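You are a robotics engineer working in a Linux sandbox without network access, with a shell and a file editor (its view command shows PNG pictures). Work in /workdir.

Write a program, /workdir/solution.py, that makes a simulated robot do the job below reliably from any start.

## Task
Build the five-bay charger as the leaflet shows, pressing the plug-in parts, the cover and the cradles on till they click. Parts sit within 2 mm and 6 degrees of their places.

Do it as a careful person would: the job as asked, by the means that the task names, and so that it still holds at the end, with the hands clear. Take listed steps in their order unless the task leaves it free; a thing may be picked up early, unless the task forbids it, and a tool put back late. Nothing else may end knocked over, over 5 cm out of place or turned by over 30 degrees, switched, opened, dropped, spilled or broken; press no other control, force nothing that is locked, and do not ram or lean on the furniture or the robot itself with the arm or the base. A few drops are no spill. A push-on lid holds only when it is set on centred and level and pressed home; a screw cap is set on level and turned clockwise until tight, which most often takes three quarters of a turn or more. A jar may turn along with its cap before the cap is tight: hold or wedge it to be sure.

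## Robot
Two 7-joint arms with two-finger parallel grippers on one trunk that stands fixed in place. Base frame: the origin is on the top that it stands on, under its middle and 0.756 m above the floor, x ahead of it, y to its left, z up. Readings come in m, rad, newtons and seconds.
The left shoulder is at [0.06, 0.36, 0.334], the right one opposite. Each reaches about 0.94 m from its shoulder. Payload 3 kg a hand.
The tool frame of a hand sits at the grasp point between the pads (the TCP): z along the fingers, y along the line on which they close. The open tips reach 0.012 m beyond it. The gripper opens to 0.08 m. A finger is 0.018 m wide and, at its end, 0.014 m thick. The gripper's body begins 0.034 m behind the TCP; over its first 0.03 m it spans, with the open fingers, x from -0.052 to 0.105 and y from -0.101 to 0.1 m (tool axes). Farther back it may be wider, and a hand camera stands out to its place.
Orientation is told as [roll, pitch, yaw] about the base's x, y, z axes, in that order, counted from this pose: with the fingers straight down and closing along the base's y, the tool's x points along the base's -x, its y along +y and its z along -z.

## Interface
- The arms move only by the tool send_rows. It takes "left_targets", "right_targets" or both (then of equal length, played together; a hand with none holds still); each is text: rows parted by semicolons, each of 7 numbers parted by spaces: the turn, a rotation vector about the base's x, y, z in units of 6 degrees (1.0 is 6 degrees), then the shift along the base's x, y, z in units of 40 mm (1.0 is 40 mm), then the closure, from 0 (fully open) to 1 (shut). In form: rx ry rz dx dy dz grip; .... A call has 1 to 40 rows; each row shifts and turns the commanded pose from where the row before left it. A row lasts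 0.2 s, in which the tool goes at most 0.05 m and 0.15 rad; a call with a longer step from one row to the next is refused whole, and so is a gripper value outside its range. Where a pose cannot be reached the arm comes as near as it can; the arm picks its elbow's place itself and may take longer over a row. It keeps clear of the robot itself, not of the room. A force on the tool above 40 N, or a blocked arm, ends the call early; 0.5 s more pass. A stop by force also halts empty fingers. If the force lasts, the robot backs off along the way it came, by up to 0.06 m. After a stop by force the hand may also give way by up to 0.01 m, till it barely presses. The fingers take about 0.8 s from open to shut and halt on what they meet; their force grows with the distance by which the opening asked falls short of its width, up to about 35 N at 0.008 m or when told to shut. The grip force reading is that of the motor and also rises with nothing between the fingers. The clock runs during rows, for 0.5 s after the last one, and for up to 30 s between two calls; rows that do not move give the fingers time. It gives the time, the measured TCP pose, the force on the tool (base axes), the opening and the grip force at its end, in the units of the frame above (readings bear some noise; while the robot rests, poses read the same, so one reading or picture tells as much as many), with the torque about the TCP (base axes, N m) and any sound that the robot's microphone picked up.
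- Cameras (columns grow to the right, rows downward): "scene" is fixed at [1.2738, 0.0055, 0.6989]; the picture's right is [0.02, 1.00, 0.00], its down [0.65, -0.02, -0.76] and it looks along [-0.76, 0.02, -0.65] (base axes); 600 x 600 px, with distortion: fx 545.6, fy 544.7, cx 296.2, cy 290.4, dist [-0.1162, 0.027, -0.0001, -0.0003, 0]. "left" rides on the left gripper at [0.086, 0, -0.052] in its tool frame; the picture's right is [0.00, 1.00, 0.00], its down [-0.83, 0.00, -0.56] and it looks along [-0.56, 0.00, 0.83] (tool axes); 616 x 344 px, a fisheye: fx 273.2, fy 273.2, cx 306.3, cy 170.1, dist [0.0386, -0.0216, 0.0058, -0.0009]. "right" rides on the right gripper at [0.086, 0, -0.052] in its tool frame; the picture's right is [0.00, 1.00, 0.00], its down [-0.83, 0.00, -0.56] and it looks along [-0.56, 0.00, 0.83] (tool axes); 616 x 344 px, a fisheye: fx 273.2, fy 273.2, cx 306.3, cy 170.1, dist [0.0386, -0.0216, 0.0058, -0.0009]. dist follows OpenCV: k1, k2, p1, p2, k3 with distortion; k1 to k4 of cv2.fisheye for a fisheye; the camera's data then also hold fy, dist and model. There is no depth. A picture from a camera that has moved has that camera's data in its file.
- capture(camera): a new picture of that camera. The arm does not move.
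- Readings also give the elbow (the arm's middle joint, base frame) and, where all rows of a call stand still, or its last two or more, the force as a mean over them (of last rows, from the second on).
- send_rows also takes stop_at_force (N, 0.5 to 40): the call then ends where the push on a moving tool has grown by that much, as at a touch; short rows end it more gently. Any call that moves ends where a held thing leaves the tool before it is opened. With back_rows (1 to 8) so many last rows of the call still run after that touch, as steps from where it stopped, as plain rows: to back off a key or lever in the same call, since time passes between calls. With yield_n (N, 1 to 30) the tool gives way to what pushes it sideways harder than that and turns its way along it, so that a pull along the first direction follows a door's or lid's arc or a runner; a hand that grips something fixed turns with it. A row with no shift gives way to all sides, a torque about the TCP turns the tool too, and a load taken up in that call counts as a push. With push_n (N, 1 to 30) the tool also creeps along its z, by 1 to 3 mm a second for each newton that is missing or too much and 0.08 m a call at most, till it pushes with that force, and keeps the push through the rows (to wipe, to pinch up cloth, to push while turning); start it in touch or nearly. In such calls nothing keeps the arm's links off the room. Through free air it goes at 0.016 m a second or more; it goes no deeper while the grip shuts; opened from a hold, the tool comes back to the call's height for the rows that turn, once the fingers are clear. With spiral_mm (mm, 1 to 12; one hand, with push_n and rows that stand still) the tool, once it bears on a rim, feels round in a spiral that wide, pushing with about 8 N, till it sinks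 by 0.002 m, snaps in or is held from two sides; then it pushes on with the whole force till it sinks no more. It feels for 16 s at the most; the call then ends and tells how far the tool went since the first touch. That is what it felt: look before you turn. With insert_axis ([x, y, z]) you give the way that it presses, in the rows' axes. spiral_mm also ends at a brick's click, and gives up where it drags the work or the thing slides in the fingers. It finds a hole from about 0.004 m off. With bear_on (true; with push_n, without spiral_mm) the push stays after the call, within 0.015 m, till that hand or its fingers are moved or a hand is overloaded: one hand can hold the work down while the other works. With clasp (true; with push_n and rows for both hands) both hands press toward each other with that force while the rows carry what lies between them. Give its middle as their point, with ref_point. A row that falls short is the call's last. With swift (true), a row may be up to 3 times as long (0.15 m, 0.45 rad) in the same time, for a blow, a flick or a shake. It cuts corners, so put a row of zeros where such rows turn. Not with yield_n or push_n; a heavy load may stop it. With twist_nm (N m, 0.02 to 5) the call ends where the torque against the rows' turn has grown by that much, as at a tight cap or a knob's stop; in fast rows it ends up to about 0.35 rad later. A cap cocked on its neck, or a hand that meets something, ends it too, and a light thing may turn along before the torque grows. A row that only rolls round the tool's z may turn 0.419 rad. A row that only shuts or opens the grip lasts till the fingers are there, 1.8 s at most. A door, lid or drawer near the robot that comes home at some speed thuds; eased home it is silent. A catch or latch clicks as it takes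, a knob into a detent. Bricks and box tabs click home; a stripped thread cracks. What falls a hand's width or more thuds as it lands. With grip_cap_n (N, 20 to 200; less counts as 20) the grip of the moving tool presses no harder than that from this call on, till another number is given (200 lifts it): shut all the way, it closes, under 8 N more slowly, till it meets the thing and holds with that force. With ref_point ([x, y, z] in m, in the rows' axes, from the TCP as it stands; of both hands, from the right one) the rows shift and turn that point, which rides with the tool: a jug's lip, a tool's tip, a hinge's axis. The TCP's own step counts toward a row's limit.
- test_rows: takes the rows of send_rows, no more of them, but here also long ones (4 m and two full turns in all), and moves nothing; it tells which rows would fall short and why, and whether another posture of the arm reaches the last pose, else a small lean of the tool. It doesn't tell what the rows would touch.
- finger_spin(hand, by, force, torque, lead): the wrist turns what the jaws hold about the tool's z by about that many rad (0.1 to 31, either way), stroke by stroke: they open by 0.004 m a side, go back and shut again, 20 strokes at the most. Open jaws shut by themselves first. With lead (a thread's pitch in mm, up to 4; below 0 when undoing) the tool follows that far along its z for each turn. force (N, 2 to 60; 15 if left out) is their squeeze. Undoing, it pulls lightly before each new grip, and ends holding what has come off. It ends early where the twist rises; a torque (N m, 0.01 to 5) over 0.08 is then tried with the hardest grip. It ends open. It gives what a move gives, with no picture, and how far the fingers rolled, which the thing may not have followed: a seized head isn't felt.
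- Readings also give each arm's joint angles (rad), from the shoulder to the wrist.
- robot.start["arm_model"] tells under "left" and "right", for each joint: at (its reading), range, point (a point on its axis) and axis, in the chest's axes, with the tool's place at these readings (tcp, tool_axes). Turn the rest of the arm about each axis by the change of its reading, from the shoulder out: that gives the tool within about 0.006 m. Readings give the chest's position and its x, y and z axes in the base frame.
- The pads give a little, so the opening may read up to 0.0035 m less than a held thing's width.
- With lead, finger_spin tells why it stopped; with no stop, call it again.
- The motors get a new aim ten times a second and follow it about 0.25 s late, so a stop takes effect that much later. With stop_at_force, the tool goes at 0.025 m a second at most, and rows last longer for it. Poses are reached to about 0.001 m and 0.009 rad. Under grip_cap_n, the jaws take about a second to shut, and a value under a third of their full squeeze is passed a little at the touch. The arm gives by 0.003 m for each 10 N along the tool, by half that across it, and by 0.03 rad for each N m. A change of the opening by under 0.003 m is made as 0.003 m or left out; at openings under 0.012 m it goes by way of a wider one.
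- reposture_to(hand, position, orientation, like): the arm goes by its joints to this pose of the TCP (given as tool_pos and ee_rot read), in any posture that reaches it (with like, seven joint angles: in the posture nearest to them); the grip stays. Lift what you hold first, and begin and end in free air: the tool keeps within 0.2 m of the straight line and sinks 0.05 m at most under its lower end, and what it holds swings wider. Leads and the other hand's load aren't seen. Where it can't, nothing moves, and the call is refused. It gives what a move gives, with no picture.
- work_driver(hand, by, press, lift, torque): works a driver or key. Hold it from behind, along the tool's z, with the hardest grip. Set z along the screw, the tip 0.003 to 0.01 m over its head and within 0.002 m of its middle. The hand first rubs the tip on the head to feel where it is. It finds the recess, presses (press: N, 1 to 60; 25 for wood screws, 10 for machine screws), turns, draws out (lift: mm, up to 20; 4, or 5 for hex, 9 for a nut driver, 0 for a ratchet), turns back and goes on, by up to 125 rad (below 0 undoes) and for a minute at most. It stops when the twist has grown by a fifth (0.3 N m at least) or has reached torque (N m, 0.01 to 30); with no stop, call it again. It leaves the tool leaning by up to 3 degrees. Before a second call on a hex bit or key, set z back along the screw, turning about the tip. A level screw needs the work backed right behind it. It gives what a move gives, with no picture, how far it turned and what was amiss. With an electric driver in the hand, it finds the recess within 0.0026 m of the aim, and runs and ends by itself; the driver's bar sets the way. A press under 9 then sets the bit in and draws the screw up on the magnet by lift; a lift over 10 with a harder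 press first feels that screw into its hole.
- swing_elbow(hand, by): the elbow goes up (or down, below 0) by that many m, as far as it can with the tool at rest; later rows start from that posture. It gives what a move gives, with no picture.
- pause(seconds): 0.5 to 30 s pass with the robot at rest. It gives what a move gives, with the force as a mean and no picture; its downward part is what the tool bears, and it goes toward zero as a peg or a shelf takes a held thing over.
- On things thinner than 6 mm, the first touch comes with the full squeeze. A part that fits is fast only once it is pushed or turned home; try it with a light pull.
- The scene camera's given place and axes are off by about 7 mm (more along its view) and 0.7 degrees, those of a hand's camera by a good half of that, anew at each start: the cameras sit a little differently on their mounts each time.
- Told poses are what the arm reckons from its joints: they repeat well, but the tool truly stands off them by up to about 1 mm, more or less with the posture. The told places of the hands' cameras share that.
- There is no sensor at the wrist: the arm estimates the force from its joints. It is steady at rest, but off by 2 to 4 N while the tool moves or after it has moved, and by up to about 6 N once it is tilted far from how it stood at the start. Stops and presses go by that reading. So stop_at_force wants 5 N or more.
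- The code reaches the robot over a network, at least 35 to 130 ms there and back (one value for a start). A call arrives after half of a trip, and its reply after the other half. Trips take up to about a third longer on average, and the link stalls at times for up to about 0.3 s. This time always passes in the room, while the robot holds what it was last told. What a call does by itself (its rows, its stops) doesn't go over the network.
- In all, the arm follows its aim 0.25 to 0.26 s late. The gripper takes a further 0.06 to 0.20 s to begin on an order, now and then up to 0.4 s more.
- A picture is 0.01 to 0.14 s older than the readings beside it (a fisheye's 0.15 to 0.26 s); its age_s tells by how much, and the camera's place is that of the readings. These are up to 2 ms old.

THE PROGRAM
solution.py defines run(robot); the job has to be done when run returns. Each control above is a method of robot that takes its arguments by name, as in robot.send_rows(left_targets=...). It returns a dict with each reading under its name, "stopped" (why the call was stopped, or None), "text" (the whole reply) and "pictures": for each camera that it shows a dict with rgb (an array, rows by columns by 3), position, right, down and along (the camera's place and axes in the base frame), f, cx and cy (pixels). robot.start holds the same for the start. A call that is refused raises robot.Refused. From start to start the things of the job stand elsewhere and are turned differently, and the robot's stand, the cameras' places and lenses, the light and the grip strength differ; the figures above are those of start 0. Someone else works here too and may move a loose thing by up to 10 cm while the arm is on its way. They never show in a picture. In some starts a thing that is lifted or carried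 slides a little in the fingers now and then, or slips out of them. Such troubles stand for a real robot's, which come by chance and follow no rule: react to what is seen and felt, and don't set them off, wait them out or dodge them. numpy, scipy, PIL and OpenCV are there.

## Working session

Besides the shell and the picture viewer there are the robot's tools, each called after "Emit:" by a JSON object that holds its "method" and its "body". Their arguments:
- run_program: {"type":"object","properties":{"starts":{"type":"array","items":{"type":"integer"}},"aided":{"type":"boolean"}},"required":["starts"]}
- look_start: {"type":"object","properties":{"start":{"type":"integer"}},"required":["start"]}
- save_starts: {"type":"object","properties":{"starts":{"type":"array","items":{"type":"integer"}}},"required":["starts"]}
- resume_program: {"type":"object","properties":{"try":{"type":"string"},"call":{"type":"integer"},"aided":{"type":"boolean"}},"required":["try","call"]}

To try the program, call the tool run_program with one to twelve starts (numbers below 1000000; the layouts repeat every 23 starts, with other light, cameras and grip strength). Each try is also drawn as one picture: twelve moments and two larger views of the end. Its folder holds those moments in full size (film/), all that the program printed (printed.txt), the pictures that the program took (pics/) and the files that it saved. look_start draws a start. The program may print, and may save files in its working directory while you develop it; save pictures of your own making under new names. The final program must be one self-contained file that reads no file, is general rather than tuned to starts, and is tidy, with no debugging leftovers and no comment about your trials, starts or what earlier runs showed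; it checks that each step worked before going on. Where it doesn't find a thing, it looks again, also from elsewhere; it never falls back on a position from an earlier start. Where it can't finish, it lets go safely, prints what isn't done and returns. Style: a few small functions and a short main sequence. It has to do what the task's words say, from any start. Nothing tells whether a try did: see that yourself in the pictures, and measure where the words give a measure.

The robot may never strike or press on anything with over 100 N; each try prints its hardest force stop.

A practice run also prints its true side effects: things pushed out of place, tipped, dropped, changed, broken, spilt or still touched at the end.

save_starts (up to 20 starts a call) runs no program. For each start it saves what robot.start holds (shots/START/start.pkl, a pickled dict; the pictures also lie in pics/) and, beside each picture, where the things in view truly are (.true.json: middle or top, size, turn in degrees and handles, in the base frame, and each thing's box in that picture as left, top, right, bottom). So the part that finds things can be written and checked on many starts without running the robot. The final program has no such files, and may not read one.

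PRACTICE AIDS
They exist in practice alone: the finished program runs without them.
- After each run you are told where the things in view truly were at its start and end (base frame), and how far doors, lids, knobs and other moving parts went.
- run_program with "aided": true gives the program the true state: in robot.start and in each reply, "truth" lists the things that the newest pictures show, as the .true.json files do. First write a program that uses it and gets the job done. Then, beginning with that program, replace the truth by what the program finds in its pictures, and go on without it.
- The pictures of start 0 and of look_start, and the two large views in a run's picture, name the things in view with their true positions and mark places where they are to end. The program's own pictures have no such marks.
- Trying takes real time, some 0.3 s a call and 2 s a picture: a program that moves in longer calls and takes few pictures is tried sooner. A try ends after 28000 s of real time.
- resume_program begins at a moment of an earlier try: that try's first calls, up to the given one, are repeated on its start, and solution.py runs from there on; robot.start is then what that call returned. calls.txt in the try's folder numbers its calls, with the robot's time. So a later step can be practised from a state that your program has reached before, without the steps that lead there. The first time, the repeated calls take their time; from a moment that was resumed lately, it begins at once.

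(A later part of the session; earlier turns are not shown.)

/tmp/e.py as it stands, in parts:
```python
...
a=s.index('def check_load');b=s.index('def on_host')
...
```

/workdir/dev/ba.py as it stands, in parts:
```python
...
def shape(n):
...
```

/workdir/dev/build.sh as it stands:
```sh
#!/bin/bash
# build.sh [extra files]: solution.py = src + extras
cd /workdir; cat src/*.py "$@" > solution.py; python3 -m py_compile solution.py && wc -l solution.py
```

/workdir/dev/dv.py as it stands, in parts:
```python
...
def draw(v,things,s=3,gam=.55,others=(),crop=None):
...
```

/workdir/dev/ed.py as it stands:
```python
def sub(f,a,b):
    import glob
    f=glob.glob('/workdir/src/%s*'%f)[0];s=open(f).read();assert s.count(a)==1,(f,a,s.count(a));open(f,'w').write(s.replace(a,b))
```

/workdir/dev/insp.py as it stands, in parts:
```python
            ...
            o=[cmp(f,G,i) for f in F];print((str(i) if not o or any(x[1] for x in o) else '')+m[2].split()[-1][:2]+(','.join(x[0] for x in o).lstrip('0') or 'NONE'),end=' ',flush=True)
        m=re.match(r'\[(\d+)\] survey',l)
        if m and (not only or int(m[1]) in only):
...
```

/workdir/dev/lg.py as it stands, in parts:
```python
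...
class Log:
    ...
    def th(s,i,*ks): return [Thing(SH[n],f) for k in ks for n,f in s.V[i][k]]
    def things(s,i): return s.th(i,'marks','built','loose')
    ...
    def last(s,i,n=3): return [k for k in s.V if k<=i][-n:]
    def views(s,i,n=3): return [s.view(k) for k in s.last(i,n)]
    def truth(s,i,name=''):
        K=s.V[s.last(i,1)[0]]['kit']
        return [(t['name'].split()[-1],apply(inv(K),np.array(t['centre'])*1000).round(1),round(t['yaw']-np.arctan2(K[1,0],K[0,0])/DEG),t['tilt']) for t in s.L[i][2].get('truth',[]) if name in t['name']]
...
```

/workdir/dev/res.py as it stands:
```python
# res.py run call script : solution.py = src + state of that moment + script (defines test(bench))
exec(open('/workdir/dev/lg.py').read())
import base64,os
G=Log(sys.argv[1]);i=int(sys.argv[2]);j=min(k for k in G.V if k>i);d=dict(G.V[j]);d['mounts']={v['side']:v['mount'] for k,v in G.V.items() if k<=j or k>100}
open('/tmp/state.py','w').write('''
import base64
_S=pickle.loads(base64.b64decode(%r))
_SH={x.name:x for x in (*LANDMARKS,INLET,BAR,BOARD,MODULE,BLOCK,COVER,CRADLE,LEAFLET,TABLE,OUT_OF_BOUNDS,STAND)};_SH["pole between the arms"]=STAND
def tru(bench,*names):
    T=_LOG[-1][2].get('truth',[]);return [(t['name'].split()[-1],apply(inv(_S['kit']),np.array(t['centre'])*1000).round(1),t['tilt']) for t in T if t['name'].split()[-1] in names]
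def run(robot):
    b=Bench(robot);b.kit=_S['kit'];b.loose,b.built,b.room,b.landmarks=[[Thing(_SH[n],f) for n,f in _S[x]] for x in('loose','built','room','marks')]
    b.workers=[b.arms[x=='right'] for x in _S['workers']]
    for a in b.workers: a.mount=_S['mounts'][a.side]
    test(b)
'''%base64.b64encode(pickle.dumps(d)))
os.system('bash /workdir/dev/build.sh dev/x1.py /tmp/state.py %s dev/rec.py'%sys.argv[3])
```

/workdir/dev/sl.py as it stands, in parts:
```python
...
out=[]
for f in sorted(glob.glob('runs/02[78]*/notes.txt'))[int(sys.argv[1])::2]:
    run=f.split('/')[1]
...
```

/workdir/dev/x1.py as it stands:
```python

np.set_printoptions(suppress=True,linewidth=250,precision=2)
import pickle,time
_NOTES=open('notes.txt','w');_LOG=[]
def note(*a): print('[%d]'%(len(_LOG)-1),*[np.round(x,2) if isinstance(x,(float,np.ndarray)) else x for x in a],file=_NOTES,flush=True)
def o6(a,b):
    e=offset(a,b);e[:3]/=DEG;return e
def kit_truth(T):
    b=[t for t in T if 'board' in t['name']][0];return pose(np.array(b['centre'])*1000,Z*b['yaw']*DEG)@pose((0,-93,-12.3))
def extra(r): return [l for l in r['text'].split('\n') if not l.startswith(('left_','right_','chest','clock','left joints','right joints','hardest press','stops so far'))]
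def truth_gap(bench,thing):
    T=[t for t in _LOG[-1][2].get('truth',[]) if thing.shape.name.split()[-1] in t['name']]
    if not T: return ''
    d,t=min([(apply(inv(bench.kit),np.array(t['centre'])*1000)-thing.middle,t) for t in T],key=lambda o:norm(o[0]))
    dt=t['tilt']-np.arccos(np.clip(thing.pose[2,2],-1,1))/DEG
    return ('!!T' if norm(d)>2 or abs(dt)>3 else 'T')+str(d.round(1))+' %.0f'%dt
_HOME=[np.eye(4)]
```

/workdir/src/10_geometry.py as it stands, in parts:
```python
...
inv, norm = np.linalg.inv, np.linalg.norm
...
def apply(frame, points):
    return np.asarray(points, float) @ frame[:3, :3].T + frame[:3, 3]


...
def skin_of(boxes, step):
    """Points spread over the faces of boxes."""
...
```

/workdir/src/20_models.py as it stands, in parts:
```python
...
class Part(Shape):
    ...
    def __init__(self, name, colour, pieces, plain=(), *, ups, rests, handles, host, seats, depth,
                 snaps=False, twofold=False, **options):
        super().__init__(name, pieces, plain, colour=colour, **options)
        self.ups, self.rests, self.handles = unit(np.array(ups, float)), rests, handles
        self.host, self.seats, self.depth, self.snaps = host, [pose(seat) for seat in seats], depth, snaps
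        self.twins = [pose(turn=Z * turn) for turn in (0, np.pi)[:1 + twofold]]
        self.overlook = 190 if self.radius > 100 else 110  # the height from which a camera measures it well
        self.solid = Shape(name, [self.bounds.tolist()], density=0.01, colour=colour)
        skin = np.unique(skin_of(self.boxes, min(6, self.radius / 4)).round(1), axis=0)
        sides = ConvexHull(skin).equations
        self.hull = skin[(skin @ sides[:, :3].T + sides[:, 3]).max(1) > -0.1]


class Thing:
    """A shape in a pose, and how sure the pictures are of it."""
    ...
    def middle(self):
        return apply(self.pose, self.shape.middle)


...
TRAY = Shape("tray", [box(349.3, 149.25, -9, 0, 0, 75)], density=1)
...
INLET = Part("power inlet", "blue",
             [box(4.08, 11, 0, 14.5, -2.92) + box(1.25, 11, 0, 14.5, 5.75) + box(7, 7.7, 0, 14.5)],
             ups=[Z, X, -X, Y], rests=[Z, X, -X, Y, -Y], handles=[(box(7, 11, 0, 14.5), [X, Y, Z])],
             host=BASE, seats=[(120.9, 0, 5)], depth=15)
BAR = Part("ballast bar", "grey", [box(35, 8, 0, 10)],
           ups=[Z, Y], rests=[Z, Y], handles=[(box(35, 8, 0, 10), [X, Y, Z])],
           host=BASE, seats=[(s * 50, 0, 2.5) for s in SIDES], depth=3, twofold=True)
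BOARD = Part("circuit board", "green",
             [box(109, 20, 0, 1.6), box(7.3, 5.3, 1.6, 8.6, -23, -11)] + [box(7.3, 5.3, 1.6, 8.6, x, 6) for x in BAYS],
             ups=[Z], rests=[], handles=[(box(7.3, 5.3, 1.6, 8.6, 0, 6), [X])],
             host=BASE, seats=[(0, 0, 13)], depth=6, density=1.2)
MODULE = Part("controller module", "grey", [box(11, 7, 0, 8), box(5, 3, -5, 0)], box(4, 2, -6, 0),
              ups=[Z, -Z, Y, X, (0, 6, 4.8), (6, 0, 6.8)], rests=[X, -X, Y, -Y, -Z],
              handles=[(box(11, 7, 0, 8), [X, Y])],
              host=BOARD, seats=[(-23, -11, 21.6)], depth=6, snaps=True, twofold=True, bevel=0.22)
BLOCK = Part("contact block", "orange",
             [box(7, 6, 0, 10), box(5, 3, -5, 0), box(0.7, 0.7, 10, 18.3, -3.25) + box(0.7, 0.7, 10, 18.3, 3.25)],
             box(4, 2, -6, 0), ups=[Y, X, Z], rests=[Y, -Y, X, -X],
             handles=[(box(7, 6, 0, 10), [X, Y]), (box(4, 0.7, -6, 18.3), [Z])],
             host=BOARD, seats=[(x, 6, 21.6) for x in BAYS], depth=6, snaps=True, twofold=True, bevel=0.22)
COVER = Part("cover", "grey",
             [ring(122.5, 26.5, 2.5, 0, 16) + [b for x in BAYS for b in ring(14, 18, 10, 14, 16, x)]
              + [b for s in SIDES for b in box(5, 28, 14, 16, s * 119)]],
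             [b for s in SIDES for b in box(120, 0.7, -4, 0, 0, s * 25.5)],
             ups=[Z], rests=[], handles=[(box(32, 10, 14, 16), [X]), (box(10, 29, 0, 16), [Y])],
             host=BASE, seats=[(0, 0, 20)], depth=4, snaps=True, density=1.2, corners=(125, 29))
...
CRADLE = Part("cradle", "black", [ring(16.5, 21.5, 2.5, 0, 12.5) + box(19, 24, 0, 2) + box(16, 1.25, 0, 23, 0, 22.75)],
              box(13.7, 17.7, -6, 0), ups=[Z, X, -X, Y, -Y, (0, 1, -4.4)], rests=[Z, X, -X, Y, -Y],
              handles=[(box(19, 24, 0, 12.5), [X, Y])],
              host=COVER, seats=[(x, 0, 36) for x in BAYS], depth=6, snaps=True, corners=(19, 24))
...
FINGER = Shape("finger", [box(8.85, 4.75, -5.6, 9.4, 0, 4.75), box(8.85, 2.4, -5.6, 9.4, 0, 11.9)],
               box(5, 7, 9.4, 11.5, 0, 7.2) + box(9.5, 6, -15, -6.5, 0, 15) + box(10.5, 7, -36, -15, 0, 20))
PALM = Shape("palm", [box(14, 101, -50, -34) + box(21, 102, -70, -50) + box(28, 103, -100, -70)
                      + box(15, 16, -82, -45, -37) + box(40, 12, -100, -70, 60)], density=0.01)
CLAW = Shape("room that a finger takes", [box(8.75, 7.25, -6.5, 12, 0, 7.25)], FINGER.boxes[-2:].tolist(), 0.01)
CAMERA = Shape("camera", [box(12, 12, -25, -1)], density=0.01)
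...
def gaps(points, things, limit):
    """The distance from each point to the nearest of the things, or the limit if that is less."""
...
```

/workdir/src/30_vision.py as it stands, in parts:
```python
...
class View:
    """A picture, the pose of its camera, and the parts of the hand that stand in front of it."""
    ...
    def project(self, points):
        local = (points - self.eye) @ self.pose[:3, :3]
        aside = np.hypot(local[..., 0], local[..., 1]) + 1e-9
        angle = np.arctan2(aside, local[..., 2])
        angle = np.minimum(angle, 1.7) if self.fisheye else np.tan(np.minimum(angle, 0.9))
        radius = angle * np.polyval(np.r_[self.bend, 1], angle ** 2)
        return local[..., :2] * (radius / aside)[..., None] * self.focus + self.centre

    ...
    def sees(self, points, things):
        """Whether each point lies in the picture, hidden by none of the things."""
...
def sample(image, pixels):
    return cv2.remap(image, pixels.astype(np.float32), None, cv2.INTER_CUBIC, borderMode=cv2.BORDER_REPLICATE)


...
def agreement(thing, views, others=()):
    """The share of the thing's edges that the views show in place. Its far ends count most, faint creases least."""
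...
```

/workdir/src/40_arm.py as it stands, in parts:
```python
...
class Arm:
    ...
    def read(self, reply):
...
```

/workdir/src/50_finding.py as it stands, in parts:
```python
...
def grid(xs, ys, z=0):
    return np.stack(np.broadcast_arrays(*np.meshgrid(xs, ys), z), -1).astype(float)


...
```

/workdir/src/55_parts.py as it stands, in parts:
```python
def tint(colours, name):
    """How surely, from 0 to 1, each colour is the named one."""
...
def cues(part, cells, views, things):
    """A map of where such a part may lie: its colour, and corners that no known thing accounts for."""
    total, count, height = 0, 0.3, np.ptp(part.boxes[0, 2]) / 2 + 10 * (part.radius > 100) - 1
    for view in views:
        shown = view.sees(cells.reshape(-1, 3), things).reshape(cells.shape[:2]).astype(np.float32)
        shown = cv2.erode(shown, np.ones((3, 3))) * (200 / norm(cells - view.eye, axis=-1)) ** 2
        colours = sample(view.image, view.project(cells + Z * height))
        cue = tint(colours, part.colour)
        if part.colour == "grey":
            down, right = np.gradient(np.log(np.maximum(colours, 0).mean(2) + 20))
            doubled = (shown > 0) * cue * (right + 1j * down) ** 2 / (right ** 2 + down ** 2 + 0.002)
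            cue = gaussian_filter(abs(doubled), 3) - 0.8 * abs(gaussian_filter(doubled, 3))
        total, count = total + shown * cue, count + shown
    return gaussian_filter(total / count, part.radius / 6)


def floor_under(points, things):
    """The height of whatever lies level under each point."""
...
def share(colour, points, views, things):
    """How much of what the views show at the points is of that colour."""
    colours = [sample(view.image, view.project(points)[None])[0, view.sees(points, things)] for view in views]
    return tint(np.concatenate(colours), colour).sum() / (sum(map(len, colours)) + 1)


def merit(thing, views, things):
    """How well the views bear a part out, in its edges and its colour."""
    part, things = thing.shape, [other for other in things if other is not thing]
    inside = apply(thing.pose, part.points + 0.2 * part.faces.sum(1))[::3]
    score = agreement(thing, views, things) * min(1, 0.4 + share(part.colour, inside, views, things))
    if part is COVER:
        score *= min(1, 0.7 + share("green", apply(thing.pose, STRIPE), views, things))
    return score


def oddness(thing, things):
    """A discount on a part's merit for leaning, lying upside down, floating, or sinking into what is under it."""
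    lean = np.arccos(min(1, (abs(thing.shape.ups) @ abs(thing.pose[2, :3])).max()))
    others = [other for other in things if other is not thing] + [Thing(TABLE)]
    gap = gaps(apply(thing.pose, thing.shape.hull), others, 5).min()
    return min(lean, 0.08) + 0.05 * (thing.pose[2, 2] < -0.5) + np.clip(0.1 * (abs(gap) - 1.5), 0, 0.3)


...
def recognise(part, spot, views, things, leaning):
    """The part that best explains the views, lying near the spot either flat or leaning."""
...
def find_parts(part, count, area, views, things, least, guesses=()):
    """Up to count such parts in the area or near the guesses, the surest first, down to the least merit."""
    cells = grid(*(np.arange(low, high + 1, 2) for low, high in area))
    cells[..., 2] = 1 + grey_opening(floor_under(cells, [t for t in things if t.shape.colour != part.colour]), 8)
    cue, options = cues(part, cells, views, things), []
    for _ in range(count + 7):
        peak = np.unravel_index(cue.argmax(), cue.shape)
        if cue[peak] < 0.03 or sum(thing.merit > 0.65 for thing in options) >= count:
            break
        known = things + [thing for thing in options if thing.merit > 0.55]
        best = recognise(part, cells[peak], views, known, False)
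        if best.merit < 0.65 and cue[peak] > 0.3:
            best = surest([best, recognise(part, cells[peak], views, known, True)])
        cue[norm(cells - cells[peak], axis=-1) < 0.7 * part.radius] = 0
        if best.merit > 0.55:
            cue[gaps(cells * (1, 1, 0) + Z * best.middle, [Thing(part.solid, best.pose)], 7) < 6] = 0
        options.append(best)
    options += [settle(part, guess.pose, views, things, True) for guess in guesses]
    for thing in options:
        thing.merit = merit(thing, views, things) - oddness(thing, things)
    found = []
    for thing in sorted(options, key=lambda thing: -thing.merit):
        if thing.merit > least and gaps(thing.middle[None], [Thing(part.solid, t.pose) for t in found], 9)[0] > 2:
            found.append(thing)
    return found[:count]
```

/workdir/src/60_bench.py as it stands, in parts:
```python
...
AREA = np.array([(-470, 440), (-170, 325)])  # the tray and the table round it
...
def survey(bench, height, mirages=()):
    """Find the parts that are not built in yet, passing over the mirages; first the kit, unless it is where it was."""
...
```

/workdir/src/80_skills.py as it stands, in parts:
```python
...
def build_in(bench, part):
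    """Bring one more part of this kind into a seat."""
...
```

View /workdir/v/a.png

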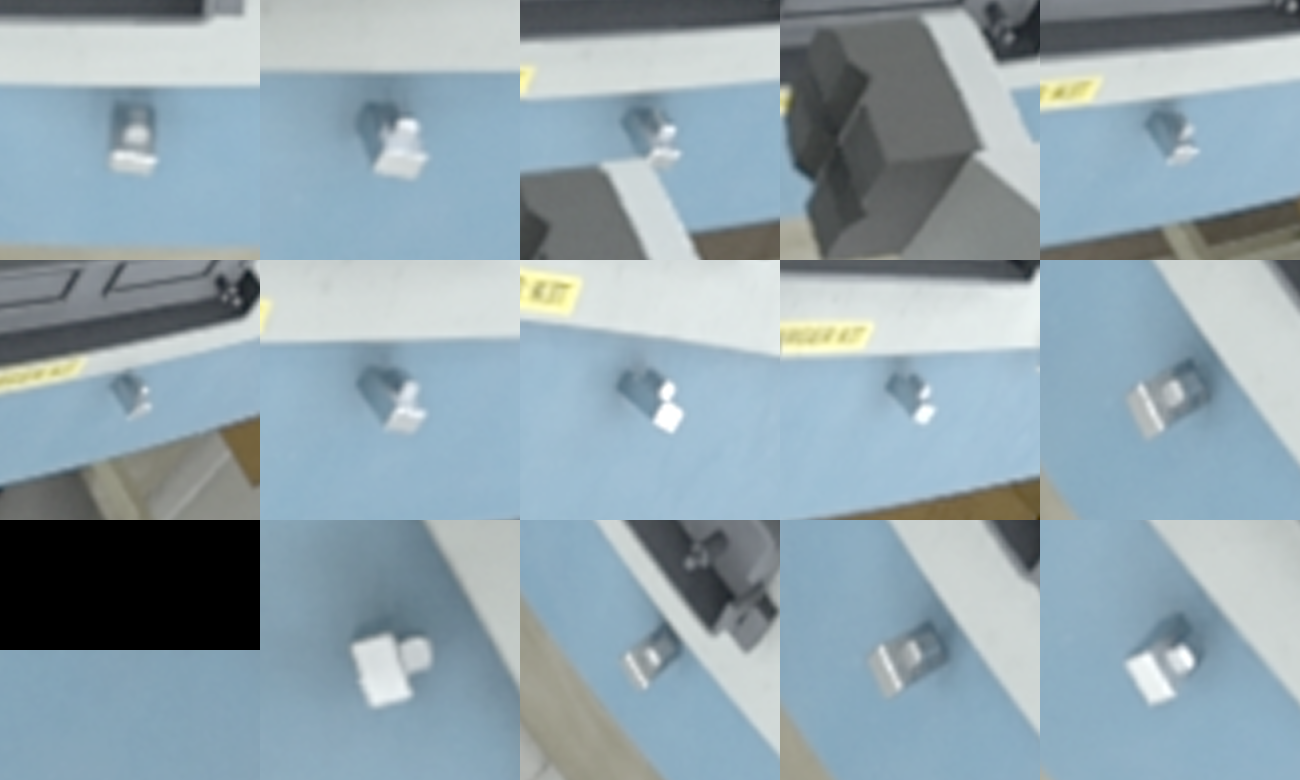

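```bash
cd /workdir && cat > /tmp/v.py <<'E'
exec(open('/workdir/dev/lg.py').read())
L=Log('031_start2308');i=70;V=L.views(i,15);k=min(k for k in L.V if k>i)
T=[t for t in L.things(k) if t.shape is not MODULE]+L.th(k,'room')[:1]
print([(t.shape.name[:9],t.middle.round()) for t in T])
part=MODULE
cells = grid(*(np.arange(low, high + 1, 2) for low, high in AREA))
cells[..., 2] = 1 + grey_opening(floor_under(cells, [t for t in T if t.shape.colour != part.colour]), 8)
cue=cues(part,cells,V,T);im=cv2.resize(cv2.applyColorMap((np.clip(cue/cue.max(),0,1)*255).astype(np.uint8),2)[::-1],None,fx=2,fy=2)
c=np.array([101.5,-93.8,-8]);print('true cue',cue[norm((cells-c)[...,:2],axis=-1)<12].max())
for n in range(14):
    p=np.unravel_index(cue.argmax(),cue.shape);print(cells[p],round(cue[p],3));cue[norm(cells-cells[p],axis=-1)<.7*part.radius]=0
t=recognise(part,c,V,T,False);ins=lambda t:apply(t.pose, part.points + 0.2 * part.faces.sum(1))[::3]
print(t.middle,t.merit,merit(t,V,T),agreement(t,V,T),share('grey',ins(t),V,T))
f=[t for t in L.things(k) if t.shape is MODULE][0];print(f.middle,merit(f,V,T),agreement(f,V,T),share('grey',ins(f),V,T),oddness(f,T))
for v in V[9:15]: print(sample(v.image,v.project(np.array([[(200,100,0),(130,-110,-9),t.middle+Z*11]]))).round().tolist())
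row=np.hstack([draw(v,[f],4,crop=(f.middle,114)) for v in V[11:15]])
cv2.imwrite('v/a.png',np.vstack([im,row]))
E
python3 /tmp/v.py | sed 's/array//g'
```

```text
[('base', ([ 0.,  0., 10.])), ('stops, ne', ([86., 88.,  4.])), ('tray', ([ 0., 75., -4.])), ('circuit b', ([ 0., 93., 12.])), ('cover', ([  1., 177.,  14.])), ('cradle', ([-289.,   74.,   14.])), ('cradle', ([-330.,  147.,   14.])), ('cradle', ([-180.,   55.,   14.])), ('cradle', ([-281.,  -43.,   14.])), ('cradle', ([-65., -71.,  14.])), ('power inl', ([-257.,  216.,    7.])), ('contact b', ([258., 169.,   6.])), ('contact b', ([192.,  13.,   6.])), ('contact b', ([178.,  67.,   6.])), ('contact b', ([225., -73.,   6.])), ('contact b', ([266., -15.,   6.])), ('ballast b', ([176., 129.,   5.])), ('ballast b', ([-165.,  138.,    5.])), ('leaflet', ([ 27., 339., 121.]))]
true cue 0.1491631190262686
[-36. 166.   1.] 0.202
[240. 176.   1.] 0.194
[ 12. 166.   1.] 0.192
[178.  24.   1.] 0.188
[166.  80.   1.] 0.179
[-134.  156.    1.] 0.179
[174.   6.   1.] 0.178
[-108.  114.    1.] 0.175
[-26. 170.   1.] 0.169
[280.  50.   1.] 0.165
[220.  50.   1.] 0.163
[222.  -8.   1.] 0.163
[-276.  220.    1.] 0.163
[166.  -4.   1.] 0.161
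[100.83 -99.12   1.93] 0.7298181327794646 0.5622661187988279 0.6873473949115105 0.4180232
[250.02 168.4    6.89] 0.5454428921248895 0.5454428921248895 0.6305174 0.0005684416737831185
[[[157.0, 168.0, 165.0], [86.0, 128.0, 157.0], [119.0, 136.0, 145.0]]]
[[[165.0, 176.0, 174.0], [78.0, 114.0, 139.0], [77.0, 112.0, 136.0]]]
[[[213.0, 226.0, 225.0], [90.0, 127.0, 151.0], [183.0, 194.0, 197.0]]]
[[[192.0, 204.0, 202.0], [86.0, 127.0, 156.0], [109.0, 129.0, 140.0]]]
[[[168.0, 177.0, 175.0], [85.0, 125.0, 153.0], [112.0, 128.0, 137.0]]]
[[[173.0, 182.0, 180.0], [89.0, 130.0, 159.0], [201.0, 215.0, 220.0]]]
```

View /workdir/v/a.png

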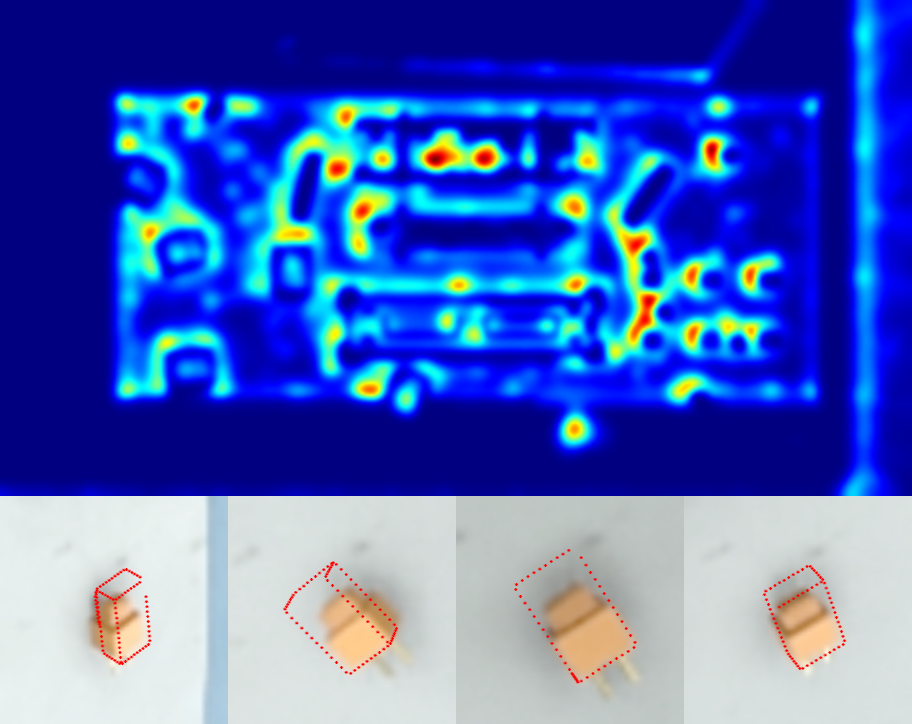

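```bash
cd /workdir && cat > dev/gs.py <<'E'
# cache the first survey of every aided log
exec(open('/workdir/dev/lg.py').read())
import os
os.makedirs('/tmp/sv',exist_ok=True)
for f in sorted(glob.glob('runs/0*/notes.txt'))[int(sys.argv[1])::2]:
    run=f.split('/')[1]
    if int(run[:3])<13 or not os.path.exists(f.replace('notes.txt','log.pkl')): continue
    S=[int(l[1:l.index(']')]) for l in open(f) if '] survey' in l]
    if not S or S[0]>110 or 'cal ' not in open(f).read()[:400]: continue
    try:
        L=Log(run);i=S[0];V=L.views(i,15);k=min(k for k in L.V if k>i)
        tr=[]
        for j in L.last(i,15)[::-1]:
            for t in L.truth(j):
                if not any(u[0]==t[0] and norm(u[1]-t[1])<5 for u in tr): tr.append(t)
        pickle.dump(dict(views=[(v.picture,v.pose,[(t.shape.name,t.pose) for t in v.own]) for v in V],things=[(t.shape.name,t.pose) for t in L.things(k)+L.th(k,'room')[:1]],truth=tr),open('/tmp/sv/'+run,'wb'))
    except Exception as e: print(run,repr(e))
E
python3 dev/gs.py 0 & python3 dev/gs.py 1; wait; ls /tmp/sv | wc -l
cat > dev/sv.py <<'E'
exec(open('/workdir/dev/lg.py').read())
SH.update({x.name:x for x in (FINGER,PALM,CLAW,CAMERA)})
def load(f):
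    d=pickle.load(open(f,'rb'));th=lambda L:[Thing(SH[n],p) for n,p in L]
    return [View(p,q,th(o)) for p,q,o in d['views']],th(d['things']),d['truth']
ORDER=(BOARD, COVER, CRADLE, INLET, BLOCK, BAR, MODULE)
E
cat > /tmp/c.py <<'E'
exec(open('/workdir/dev/sv.py').read())
for f in sorted(glob.glob('/tmp/sv/*'))[int(sys.argv[1])::2]:
    V,A,tr=load(f);line=f[8:]
    for part in (BAR,MODULE):
        T=[t for t in A if t.shape not in ORDER[ORDER.index(part):]]
        cells = grid(*(np.arange(low, high + 1, 2) for low, high in AREA))
        cells[..., 2] = 1 + grey_opening(floor_under(cells, [t for t in T if t.shape.colour != part.colour]), 8)
        cue0=cues(part,cells,V,T);g=gaps(cells+4*Z,[t for t in T if t.shape is not TRAY],25)
        for t in tr:
            if t[0]==part.name.split()[-1]:
                line+=' | '+t[0]
                for cue in (cue0.copy(),cue0*(0.5+g/50),cue0*(0.25+g*.03)):
                    for n in range(60):
                        p=np.unravel_index(cue.argmax(),cue.shape)
                        if abs(cells[p]-t[1])[:2].max()<(0.96 if part is BAR else 0.62)*part.radius: break
                        cue[norm(cells-cells[p],axis=-1)<.7*part.radius]=0
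                    line+=' %d'%n
    print(line,flush=True)
E
python3 /tmp/c.py 0 > /tmp/c0 & python3 /tmp/c.py 1 > /tmp/c1; wait; sort /tmp/c0 /tmp/c1
```

```text
38
013_start0 | bar 2 2 2 | bar 0 0 0 | module 0 0 0
013_start17 | bar 1 1 1 | bar 3 2 2 | module 0 0 0
015_start14 | bar 1 1 1 | bar 0 0 0 | module 0 0 0
015_start15 | bar 2 2 2 | bar 1 1 1 | module 0 0 0
015_start2 | bar 2 2 2 | bar 1 1 1 | module 0 0 0
015_start5 | bar 2 2 2 | bar 1 1 1 | module 0 0 0
015_start7 | bar 2 2 2 | bar 1 1 1 | module 0 0 0
015_start8 | bar 1 1 1 | bar 0 0 0 | module 45 9 5
016_start1 | bar 2 2 2 | bar 1 1 1 | module 0 0 0
016_start13 | bar 2 2 2 | bar 1 1 1 | module 0 0 0
016_start15 | bar 2 2 2 | bar 1 1 1 | module 0 0 0
016_start17 | bar 1 1 1 | bar 3 2 2 | module 0 0 0
016_start3 | bar 2 2 2 | bar 1 1 1 | module 0 0 0
016_start4 | bar 2 2 2 | bar 1 1 1 | module 0 0 0
016_start5 | bar 2 2 2 | bar 1 1 1 | module 0 0 0
016_start9 | bar 2 2 2 | bar 1 1 1 | module 0 0 0
027_start49 | bar 4 3 3 | bar 1 1 1 | module 0 0 0
027_start56 | bar 3 3 3 | bar 1 1 1 | module 0 0 0
027_start57 | bar 2 2 2 | bar 1 1 1 | module 0 0 0
027_start62 | bar 2 2 2 | bar 1 1 1 | module 0 0 0
027_start64 | bar 2 2 2 | bar 1 1 1 | module 0 0 0
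027_start65 | bar 2 2 2 | bar 1 1 1 | module 0 0 0
027_start66 | bar 3 2 2 | bar 1 1 1 | module 0 0 0
027_start67 | bar 2 2 2 | bar 1 1 1 | module 0 0 0
027_start68 | bar 5 5 5 | bar 1 1 1 | module 0 0 0
028_start69 | bar 3 3 3 | bar 0 0 0 | module 0 0 0
028_start70 | bar 2 2 2 | bar 1 1 1 | module 0 0 0
028_start71 | bar 2 2 2 | bar 1 1 1 | module 0 0 0
028_start73 | bar 2 2 2 | bar 1 1 1 | module 0 0 0
028_start74 | bar 2 2 2 | bar 1 1 1 | module 0 0 0
028_start75 | bar 1 0 0 | bar 0 1 1 | module 0 0 0
028_start78 | bar 2 2 2 | bar 1 1 1 | module 0 0 0
028_start81 | bar 2 2 2 | bar 1 1 1 | module 0 0 0
028_start86 | bar 1 1 1 | bar 3 2 2 | module 0 0 0
031_start2307 | bar 2 2 2 | bar 1 1 1 | module 0 0 0
031_start2308 | bar 0 0 0 | bar 1 1 1 | module 59 45 21
031_start2309 | bar 2 2 2 | bar 1 1 1 | module 0 0 0
031_start2314 | bar 1 1 1 | bar 0 0 0 | module 0 0 0
```

```bash
cd /workdir && cat > /tmp/c.py <<'E'
exec(open('/workdir/dev/sv.py').read())
def cues2(part, cells, views, things):
    total, count, height = np.zeros((3,*cells.shape[:2])), 0.3, np.ptp(part.boxes[0, 2]) / 2 - 1
    for view in views:
        shown = view.sees(cells.reshape(-1, 3), things).reshape(cells.shape[:2]).astype(np.float32)
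        shown = cv2.erode(shown, np.ones((3, 3))) * (200 / norm(cells - view.eye, axis=-1)) ** 2
        colours = sample(view.image, view.project(cells + Z * height))
        cue = tint(colours, part.colour)
        red, green, blue = np.moveaxis(np.log(np.maximum(colours, 0) + 8), -1, 0)
        tol=np.clip(np.minimum(1+np.minimum(3 - 10 * abs(blue - red + 0.05), 2 - 5 * abs(2 * green - red - blue - 0.04)),(colours.mean(-1) - 35) / 30),0,1)
        down, right = np.gradient(np.log(np.maximum(colours, 0).mean(2) + 20))
        for n,c in enumerate((1,tol,cv2.dilate(cue,np.ones((7,7))))):
            doubled = (shown > 0) * c * (right + 1j * down) ** 2 / (right ** 2 + down ** 2 + 0.002)
            total[n]+=shown*(gaussian_filter(abs(doubled), 3) - 0.8 * abs(gaussian_filter(doubled, 3)))
        count = count + shown
    return [gaussian_filter(t / count, part.radius / 6) for t in total]
for f in sorted(glob.glob('/tmp/sv/*'))[int(sys.argv[1])::2]:
    V,A,tr=load(f);line=f[8:]
    for part in (BAR,MODULE):
        T=[t for t in A if t.shape not in ORDER[ORDER.index(part):]]
        cells = grid(*(np.arange(low, high + 1, 2) for low, high in AREA))
        cells[..., 2] = 1 + grey_opening(floor_under(cells, [t for t in T if t.shape.colour != part.colour]), 8)
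        C=cues2(part,cells,V,T);g=gaps(cells+4*Z,[t for t in T if t.shape is not TRAY],25)
        for t in tr:
            if t[0]==part.name.split()[-1]:
                line+=' | '+t[0]
                for cue in [c*w for c in C for w in (1,0.5+g/50)]:
                    for n in range(60):
                        p=np.unravel_index(cue.argmax(),cue.shape)
                        if abs(cells[p]-t[1])[:2].max()<(0.96 if part is BAR else 0.7)*part.radius: break
                        cue[norm(cells-cells[p],axis=-1)<.7*part.radius]=0
                    line+=' %d'%n
                if part is MODULE: line+=str((cells[p]-t[1])[:2].round())
    print(line,flush=True)
E
python3 /tmp/c.py 0 > /tmp/c0 & python3 /tmp/c.py 1 > /tmp/c1; wait; sort /tmp/c0 /tmp/c1
```

```text
013_start0 | bar 9 5 3 3 5 3 | bar 1 1 1 1 1 1 | module 0 0 0 0 0 0[-6. -1.]
013_start17 | bar 4 3 1 1 2 2 | bar 1 1 3 2 1 1 | module 0 0 0 0 0 0[-4.  3.]
015_start14 | bar 12 5 2 2 4 2 | bar 5 2 0 0 1 1 | module 7 1 0 0 4 0[0. 7.]
015_start15 | bar 11 4 2 2 4 2 | bar 6 2 1 1 1 1 | module 0 0 0 0 0 0[-8. -0.]
015_start2 | bar 4 2 2 2 2 2 | bar 1 1 1 1 1 1 | module 0 0 0 0 0 0[-4. -6.]
015_start5 | bar 11 7 2 2 3 2 | bar 3 3 1 1 1 1 | module 0 0 0 0 0 0[ 2. -2.]
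015_start7 | bar 7 5 2 2 2 2 | bar 5 4 1 1 1 1 | module 0 0 0 0 0 0[-2. -1.]
015_start8 | bar 2 1 1 1 1 1 | bar 3 2 0 0 2 2 | module 0 0 6 1 0 0[ 2. -7.]
016_start1 | bar 7 4 2 2 4 3 | bar 2 1 1 1 1 1 | module 0 0 0 0 0 0[-5. -1.]
016_start13 | bar 4 2 2 2 3 2 | bar 2 1 1 1 1 1 | module 0 0 0 0 0 0[-2. -4.]
016_start15 | bar 11 4 2 2 4 2 | bar 6 2 1 1 1 1 | module 0 0 0 0 0 0[-8. -1.]
016_start17 | bar 3 2 1 1 2 2 | bar 1 1 3 2 1 1 | module 0 0 0 0 0 0[-4.  3.]
016_start3 | bar 6 4 2 2 2 2 | bar 3 1 1 1 1 1 | module 0 0 0 0 0 0[-5.  4.]
016_start4 | bar 3 2 2 2 2 2 | bar 2 1 1 1 1 1 | module 0 0 0 0 0 0[-4. -2.]
016_start5 | bar 11 5 2 2 3 2 | bar 1 1 1 1 1 1 | module 0 0 0 0 0 0[ 2. -2.]
016_start9 | bar 6 3 2 2 4 3 | bar 1 1 1 1 1 1 | module 0 0 0 0 0 0[-2.  4.]
027_start49 | bar 7 4 4 3 4 3 | bar 3 1 1 1 1 1 | module 0 0 0 0 0 0[-5.  3.]
027_start56 | bar 16 8 3 3 5 4 | bar 4 1 1 1 2 1 | module 0 0 0 0 0 0[-4.  1.]
027_start57 | bar 6 3 2 2 2 2 | bar 4 2 1 1 1 1 | module 0 0 0 0 0 0[-6. -1.]
027_start62 | bar 12 5 2 2 5 2 | bar 1 1 1 1 1 1 | module 0 0 0 0 0 0[-5.  2.]
027_start64 | bar 7 3 2 2 2 2 | bar 6 2 1 1 1 1 | module 0 0 0 0 0 0[-5. -0.]
027_start65 | bar 4 2 2 2 2 2 | bar 1 1 1 1 1 1 | module 0 0 0 0 0 0[4. 4.]
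027_start66 | bar 13 6 4 2 6 4 | bar 1 1 1 1 1 1 | module 0 0 0 0 0 0[-6. -5.]
027_start67 | bar 3 2 2 2 2 2 | bar 1 1 1 1 1 1 | module 0 0 0 0 0 0[-5. -2.]
027_start68 | bar 7 5 4 4 4 4 | bar 2 1 1 1 1 1 | module 0 0 0 0 0 0[-3. -5.]
028_start69 | bar 11 5 3 3 4 3 | bar 1 1 1 1 1 1 | module 0 0 0 0 0 0[-6. -1.]
028_start70 | bar 9 4 2 2 4 3 | bar 2 1 1 1 1 1 | module 0 0 0 0 0 0[-6. -0.]
028_start71 | bar 4 3 2 2 2 2 | bar 3 2 1 1 1 1 | module 0 0 0 0 0 0[-3. -3.]
028_start73 | bar 4 2 2 2 2 2 | bar 2 1 1 1 1 1 | module 0 0 0 0 0 0[-3. -2.]
028_start74 | bar 4 4 2 2 2 2 | bar 3 3 1 1 1 1 | module 0 0 0 0 0 0[ 2. -2.]
028_start75 | bar 7 4 2 1 4 2 | bar 6 5 1 2 3 3 | module 0 0 0 0 0 0[4. 0.]
028_start78 | bar 11 6 2 2 4 4 | bar 6 3 1 1 1 1 | module 0 0 0 0 0 0[-5.  4.]
028_start81 | bar 5 2 2 2 2 2 | bar 6 3 1 1 3 3 | module 2 1 0 0 0 0[-2.  5.]
028_start86 | bar 3 3 1 1 2 2 | bar 1 1 2 2 1 1 | module 0 0 0 0 0 0[-6.  5.]
031_start2307 | bar 6 3 2 2 3 3 | bar 4 2 1 1 1 1 | module 0 0 0 0 0 0[-1. -4.]
031_start2308 | bar 1 1 0 0 0 0 | bar 2 2 1 1 2 2 | module 0 0 58 10 0 0[ 2. -9.]
031_start2309 | bar 13 7 2 2 4 3 | bar 7 3 1 1 2 2 | module 0 0 0 0 0 0[-3.  7.]
031_start2314 | bar 11 4 2 2 4 3 | bar 7 2 0 0 1 1 | module 11 4 1 0 4 0[1. 8.]
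```

```bash
cd /workdir && cat > dev/sv2.py <<'E'
exec(open('/workdir/dev/sv.py').read())
for f in sorted(glob.glob('/tmp/sv/*'))[int(sys.argv[1])::2]:
    V,A,tr=load(f);line=f[8:];T=[t for t in A if t.shape not in ORDER];t0=time.time()
    for part in ORDER:
        F=find_parts(part,len(part.seats),AREA,V,T,0.33);T+=F
        P=[t[1] for t in tr if t[0]==part.name.split()[-1]]
        e=[min(norm(p-t.middle) for p in P) for t in F]
        line+=' | %s %.2f %.1f%s'%(part.name.split()[-1],min(t.merit for t in F),max(e),' !!!!'*int(max(e)>6 or len(F)<len(part.seats)))
    print(line,'%.0fs'%(time.time()-t0),flush=True)
E
cat > /tmp/e.py <<'E'
exec(open('dev/ed.py').read())
sub('55','''            doubled = (shown > 0) * cue * (right + 1j * down) ** 2 / (right ** 2 + down ** 2 + 0.002)
''','''            doubled = (shown > 0) * (right + 1j * down) ** 2 / (right ** 2 + down ** 2 + 0.002)
            doubled *= cv2.dilate(cue, np.ones((7, 7)))
''')
sub('55','''    score = agreement(thing, views, things) * min(1, 0.4 + share(part.colour, inside, views, things))
''','''    leeway = 0.6 if part is MODULE else 0.4  # its shiny sides mirror other colours
    score = agreement(thing, views, things) * min(1, leeway + share(part.colour, inside, views, things))
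''')
sub('55','''floating, or sinking into what is under it."""''','''floating, or sinking into other things."""''')
sub('55','gaps(apply(thing.pose, thing.shape.hull), others, 5)','gaps(apply(thing.pose, np.r_[thing.shape.hull, thing.shape.core]), others, 5)')
sub('55','''    for _ in range(count + 7):
        peak = np.unravel_index(cue.argmax(), cue.shape)
''','''    apart = 25 + gaps(cells + 4 * Z, [t for t in things if t.shape is not TRAY], 25)  # away from their shadows
    for _ in range(count + 10):
        peak = np.unravel_index((cue * apart).argmax(), cue.shape)
''')
sub('20','''.max(1) > -0.1]
''','''.max(1) > -0.1]
        self.core = skin_of(self.boxes[:1] @ [(0.7, 0.3), (0.3, 0.7)], self.radius / 4)
''')
E
python3 /tmp/e.py
(python3 dev/sv2.py 0 > /tmp/c0 & python3 dev/sv2.py 1 > /tmp/c1; wait); sort /tmp/c0 /tmp/c1
```

```text
Still running in the background as job /tmp/bash_jobs.1000/491c367a499f (pid 10362).
```

```bash
cd /workdir
sleep 120; sort /tmp/c0 /tmp/c1 | sed 's/_start/\//;s/ | [a-z]*/ |/g'; cat /tmp/bash_jobs.1000/491c367a499f/rc
```

```text
013/0 | 0.80 0.6 | 0.68 0.9 | 0.60 2.3 | 0.75 1.3 | 0.58 0.8 | 0.61 0.7 | 0.58 0.9 239s
013/17 | 0.76 0.5 | 0.64 2.1 | 0.51 1.5 | 0.70 1.5 | 0.59 1.3 | 0.60 0.8 | 0.58 0.6 219s
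015/14 | 0.79 1.3 | 0.67 1.5 | 0.61 2.1 | 0.59 1.5 | 0.60 1.0 | 0.82 1.2 | 0.56 1.0 215s
015/15 | 0.82 0.7 | 0.68 1.0 | 0.68 1.2 | 0.88 0.5 | 0.50 1.5 | 0.83 0.6 | 0.73 0.4 113s
015/2 | 0.69 1.1 | 0.69 1.1 | 0.56 1.5 | 0.83 1.8 | 0.50 2.2 | 0.69 1.3 | 0.67 1.2 215s
015/5 | 0.73 0.9 | 0.66 1.1 | 0.43 4.6 | 0.78 0.8 | 0.57 1.1 | 0.69 0.9 | 0.49 4.7 292s
015/7 | 0.80 1.0 | 0.68 1.1 | 0.46 1.7 | 0.83 0.6 | 0.65 2.3 | 0.80 1.0 | 0.58 0.4 196s
015/8 | 0.72 0.8 | 0.70 1.7 | 0.62 1.7 | 0.83 0.7 | 0.57 1.1 | 0.73 1.4 | 0.61 6.7 !!!! 208s
016/1 | 0.79 1.1 | 0.66 1.6 | 0.60 1.5 | 0.84 1.4 | 0.63 1.3 | 0.82 0.9 | 0.65 1.1 157s
016/13 | 0.76 1.4 | 0.63 1.4 | 0.48 1.6 | 0.79 1.0 | 0.48 2.4 | 0.71 1.4 | 0.57 0.4 225s
016/15 | 0.82 0.9 | 0.67 0.9 | 0.65 2.0 | 0.87 0.8 | 0.47 3.3 | 0.82 0.9 | 0.71 0.7 266s
016/17 | 0.75 0.1 | 0.64 1.7 | 0.52 0.9 | 0.69 0.5 | 0.59 1.3 | 0.65 0.8 | 0.59 0.7 217scat: /tmp/bash_jobs.1000/491c367a499f/rc: No such file or directory
```

```bash
cd /workdir && top -b -n1 | head -12; kill -- -$(cat /tmp/bash_jobs.1000/491c367a499f/pid); sleep 1; env | grep -i "thread"; cat > /tmp/p.py <<'E'
exec(open('/workdir/dev/sv.py').read())
V,A,tr=load('/tmp/sv/015_start8');T=[t for t in A if t.shape not in ORDER]
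for part in ORDER:
    t0=time.time();F=find_parts(part,len(part.seats),AREA,V,T,0.33);T+=F;print(part.name,time.time()-t0,len(part.core),len(part.hull))
print(F[0].middle,F[0].pose,[t for t in tr if t[0]=='module'],[t.pose for t in A if t.shape is MODULE])
E
OMP_NUM_THREADS=1 OPENBLAS_NUM_THREADS=1 python3 /tmp/p.py
```

```text
top - 09:50:10 up 11:13,  0 users,  load average: 4.06, 4.01, 3.49
Tasks: 84 total, 3 running, 81 sleep, 0 d-sleep, 0 stopped, 0 zombie
%Cpu(s):100.0 us,  0.0 sy,  0.0 ni,  0.0 id,  0.0 wa,  0.0 hi,  0.0 si,  0.0 st 
MiB Mem :   3984.7 total,   2728.0 free,   1189.8 used,    318.0 buff/cache     
MiB Swap:      0.0 total,      0.0 free,      0.0 used.   2794.9 avail Mem 

  PID USER      PR  NI    VIRT    RES    SHR S  %CPU  %MEM     TIME+ COMMAND
10368 agent     20   0  916692 466660  54644 R  99.3  11.4  21:45.10 python3.13
10369 agent     20   0  917864 464796  54496 R  99.3  11.4  21:47.56 python3.13
    1 root      10 -10   66892  14692   9992 S   0.0   0.4   3:36.31 process_a+
    2 root      20   0       0      0      0 S   0.0   0.0   0:00.01 kthreadd
    3 root      20   0       0      0      0 S   0.0   0.0   0:00.00 pool_work+
circuit board 2.2723493576049805 20 464
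cover 2.7293827533721924 8 1358
cradle 23.192703247070312 16 266
power inlet 1.655128002166748 24 246
contact block 13.819575309753418 26 94
ballast bar 3.2848241329193115 20 134
controller module 6.458311319351196 24 115
[100.87 -99.26   1.93] [[   0.      0.97    0.23  100.65]
 [   0.     -0.23    0.97 -100.23]
 [   1.      0.     -0.      1.93]
 [   0.      0.      0.      1.  ]] [('module', array([101.7, -92.6,   2.2]), -104, 90)] [array([[   0.  ,    0.96,    0.28,  100.39],
       [   0.  ,   -0.28,    0.96, -100.26],
       [   1.  ,   -0.  ,   -0.  ,    1.95],
       [   0.  ,    0.  ,    0.  ,    1.  ]])]
```

```bash
cd /workdir && sed -i "s#sorted(glob.glob('/tmp/sv/\*'))#sorted(glob.glob('/tmp/sv/*'))[12:]#" dev/sv2.py; export OMP_NUM_THREADS=1 OPENBLAS_NUM_THREADS=1; (nohup python3 dev/sv2.py 0 > /tmp/c0 2>&1 &) ; (nohup python3 dev/sv2.py 1 > /tmp/c1 2>&1 &); cat > /tmp/t.py <<'E'
def test(b):
    survey(b,230);build_in(b,MODULE);print('done')
E
python3 dev/res.py 031_start2308 212 /tmp/t.py; grep -i "module" runs/015_start8/notes.txt | grep -v survey | cut -c1-200
```

```text
1515 solution.py
[189] inspect controller module [100.67 -99.3    1.95] 16 (array([102.3, -93.3,   2.1]), np.float64(0.49))
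[211] inspect controller module [179.99 179.36  11.4 ] 16 (array([179.5, 181. ,  10.9]), np.float64(0.56))
[233] inspect controller module [237.85  45.    11.49] 16 (array([237.2,  45.2,   9.2]), np.float64(0.64))
[259] SEATED controller module [-2.    2.01 -0.43  0.14  0.16  0.47] 0.5
```

Emit:
{"method": "resume_program", "body": {"try": "031_start2308", "call": 212, "aided": true}}

```text
start 2308: the program ran to its end; ended at 505 s after 121 calls; force stops 0; side effects: none; picture: runs/032_start2308/film.png
truly, at the start (base frame, m): power inlet middle [0.311, 0.092, 0.012], turned 7.0 degrees; ballast bar middle [0.427, 0.123, 0.01], turned 130.0 degrees; ballast bar middle [0.631, 0.397, 0.01], turned 109.0 degrees; charger circuit board middle [0.559, 0.232, 0.017], turned 55.0 degrees; contact block middle [0.799, 0.388, 0.011], turned -119.0 degrees; contact block middle [0.682, 0.362, 0.011], turned 71.0 degrees; contact block middle [0.645, 0.487, 0.011], turned 151.0 degrees; contact block middle [0.824, 0.32, 0.011], turned -8.0 degrees; contact block middle [0.735, 0.343, 0.011], turned 98.0 degrees; controller module middle [0.77, 0.208, 0.007], turned -49.0 degrees; charger cover middle [0.49, 0.28, 0.018], turned 55.0 degrees; charger cradle middle [0.655, 0.084, 0.019], turned -147.0 degrees; charger cradle middle [0.325, -0.007, 0.019], turned 120.0 degrees; charger cradle middle [0.508, -0.076, 0.019], turned 153.0 degrees; charger cradle middle [0.486, 0.063, 0.019], turned 55.0 degrees; charger cradle middle [0.408, -0.015, 0.019], turned 163.0 degrees
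truly, at the end (base frame, m): power inlet middle [0.704, 0.277, 0.017], turned 55.0 degrees; charger circuit board middle [0.633, 0.178, 0.022], turned 55.0 degrees; contact block middle [0.799, 0.388, 0.011], turned -119.0 degrees; contact block middle [0.682, 0.362, 0.011], turned 71.0 degrees; contact block middle [0.645, 0.487, 0.011], turned 151.0 degrees; contact block middle [0.824, 0.32, 0.011], turned -8.0 degrees; contact block middle [0.766, 0.378, 0.011], turned 100.0 degrees; controller module middle [0.629, 0.153, 0.028], turned -125.0 degrees; charger cover middle [0.49, 0.28, 0.018], turned 55.0 degrees; charger cradle middle [0.655, 0.084, 0.019], turned -147.0 degrees; charger cradle middle [0.325, -0.007, 0.019], turned 120.0 degrees; charger cradle middle [0.508, -0.076, 0.019], turned 153.0 degrees; charger cradle middle [0.486, 0.063, 0.019], turned 55.0 degrees; charger cradle middle [0.408, -0.015, 0.019], turned 163.0 degrees; charger base middle [0.634, 0.178, 0.015], turned 55.0 degrees; charger kit pallet middle [0.574, 0.222, 0.004], turned 55.0 degrees
done
```

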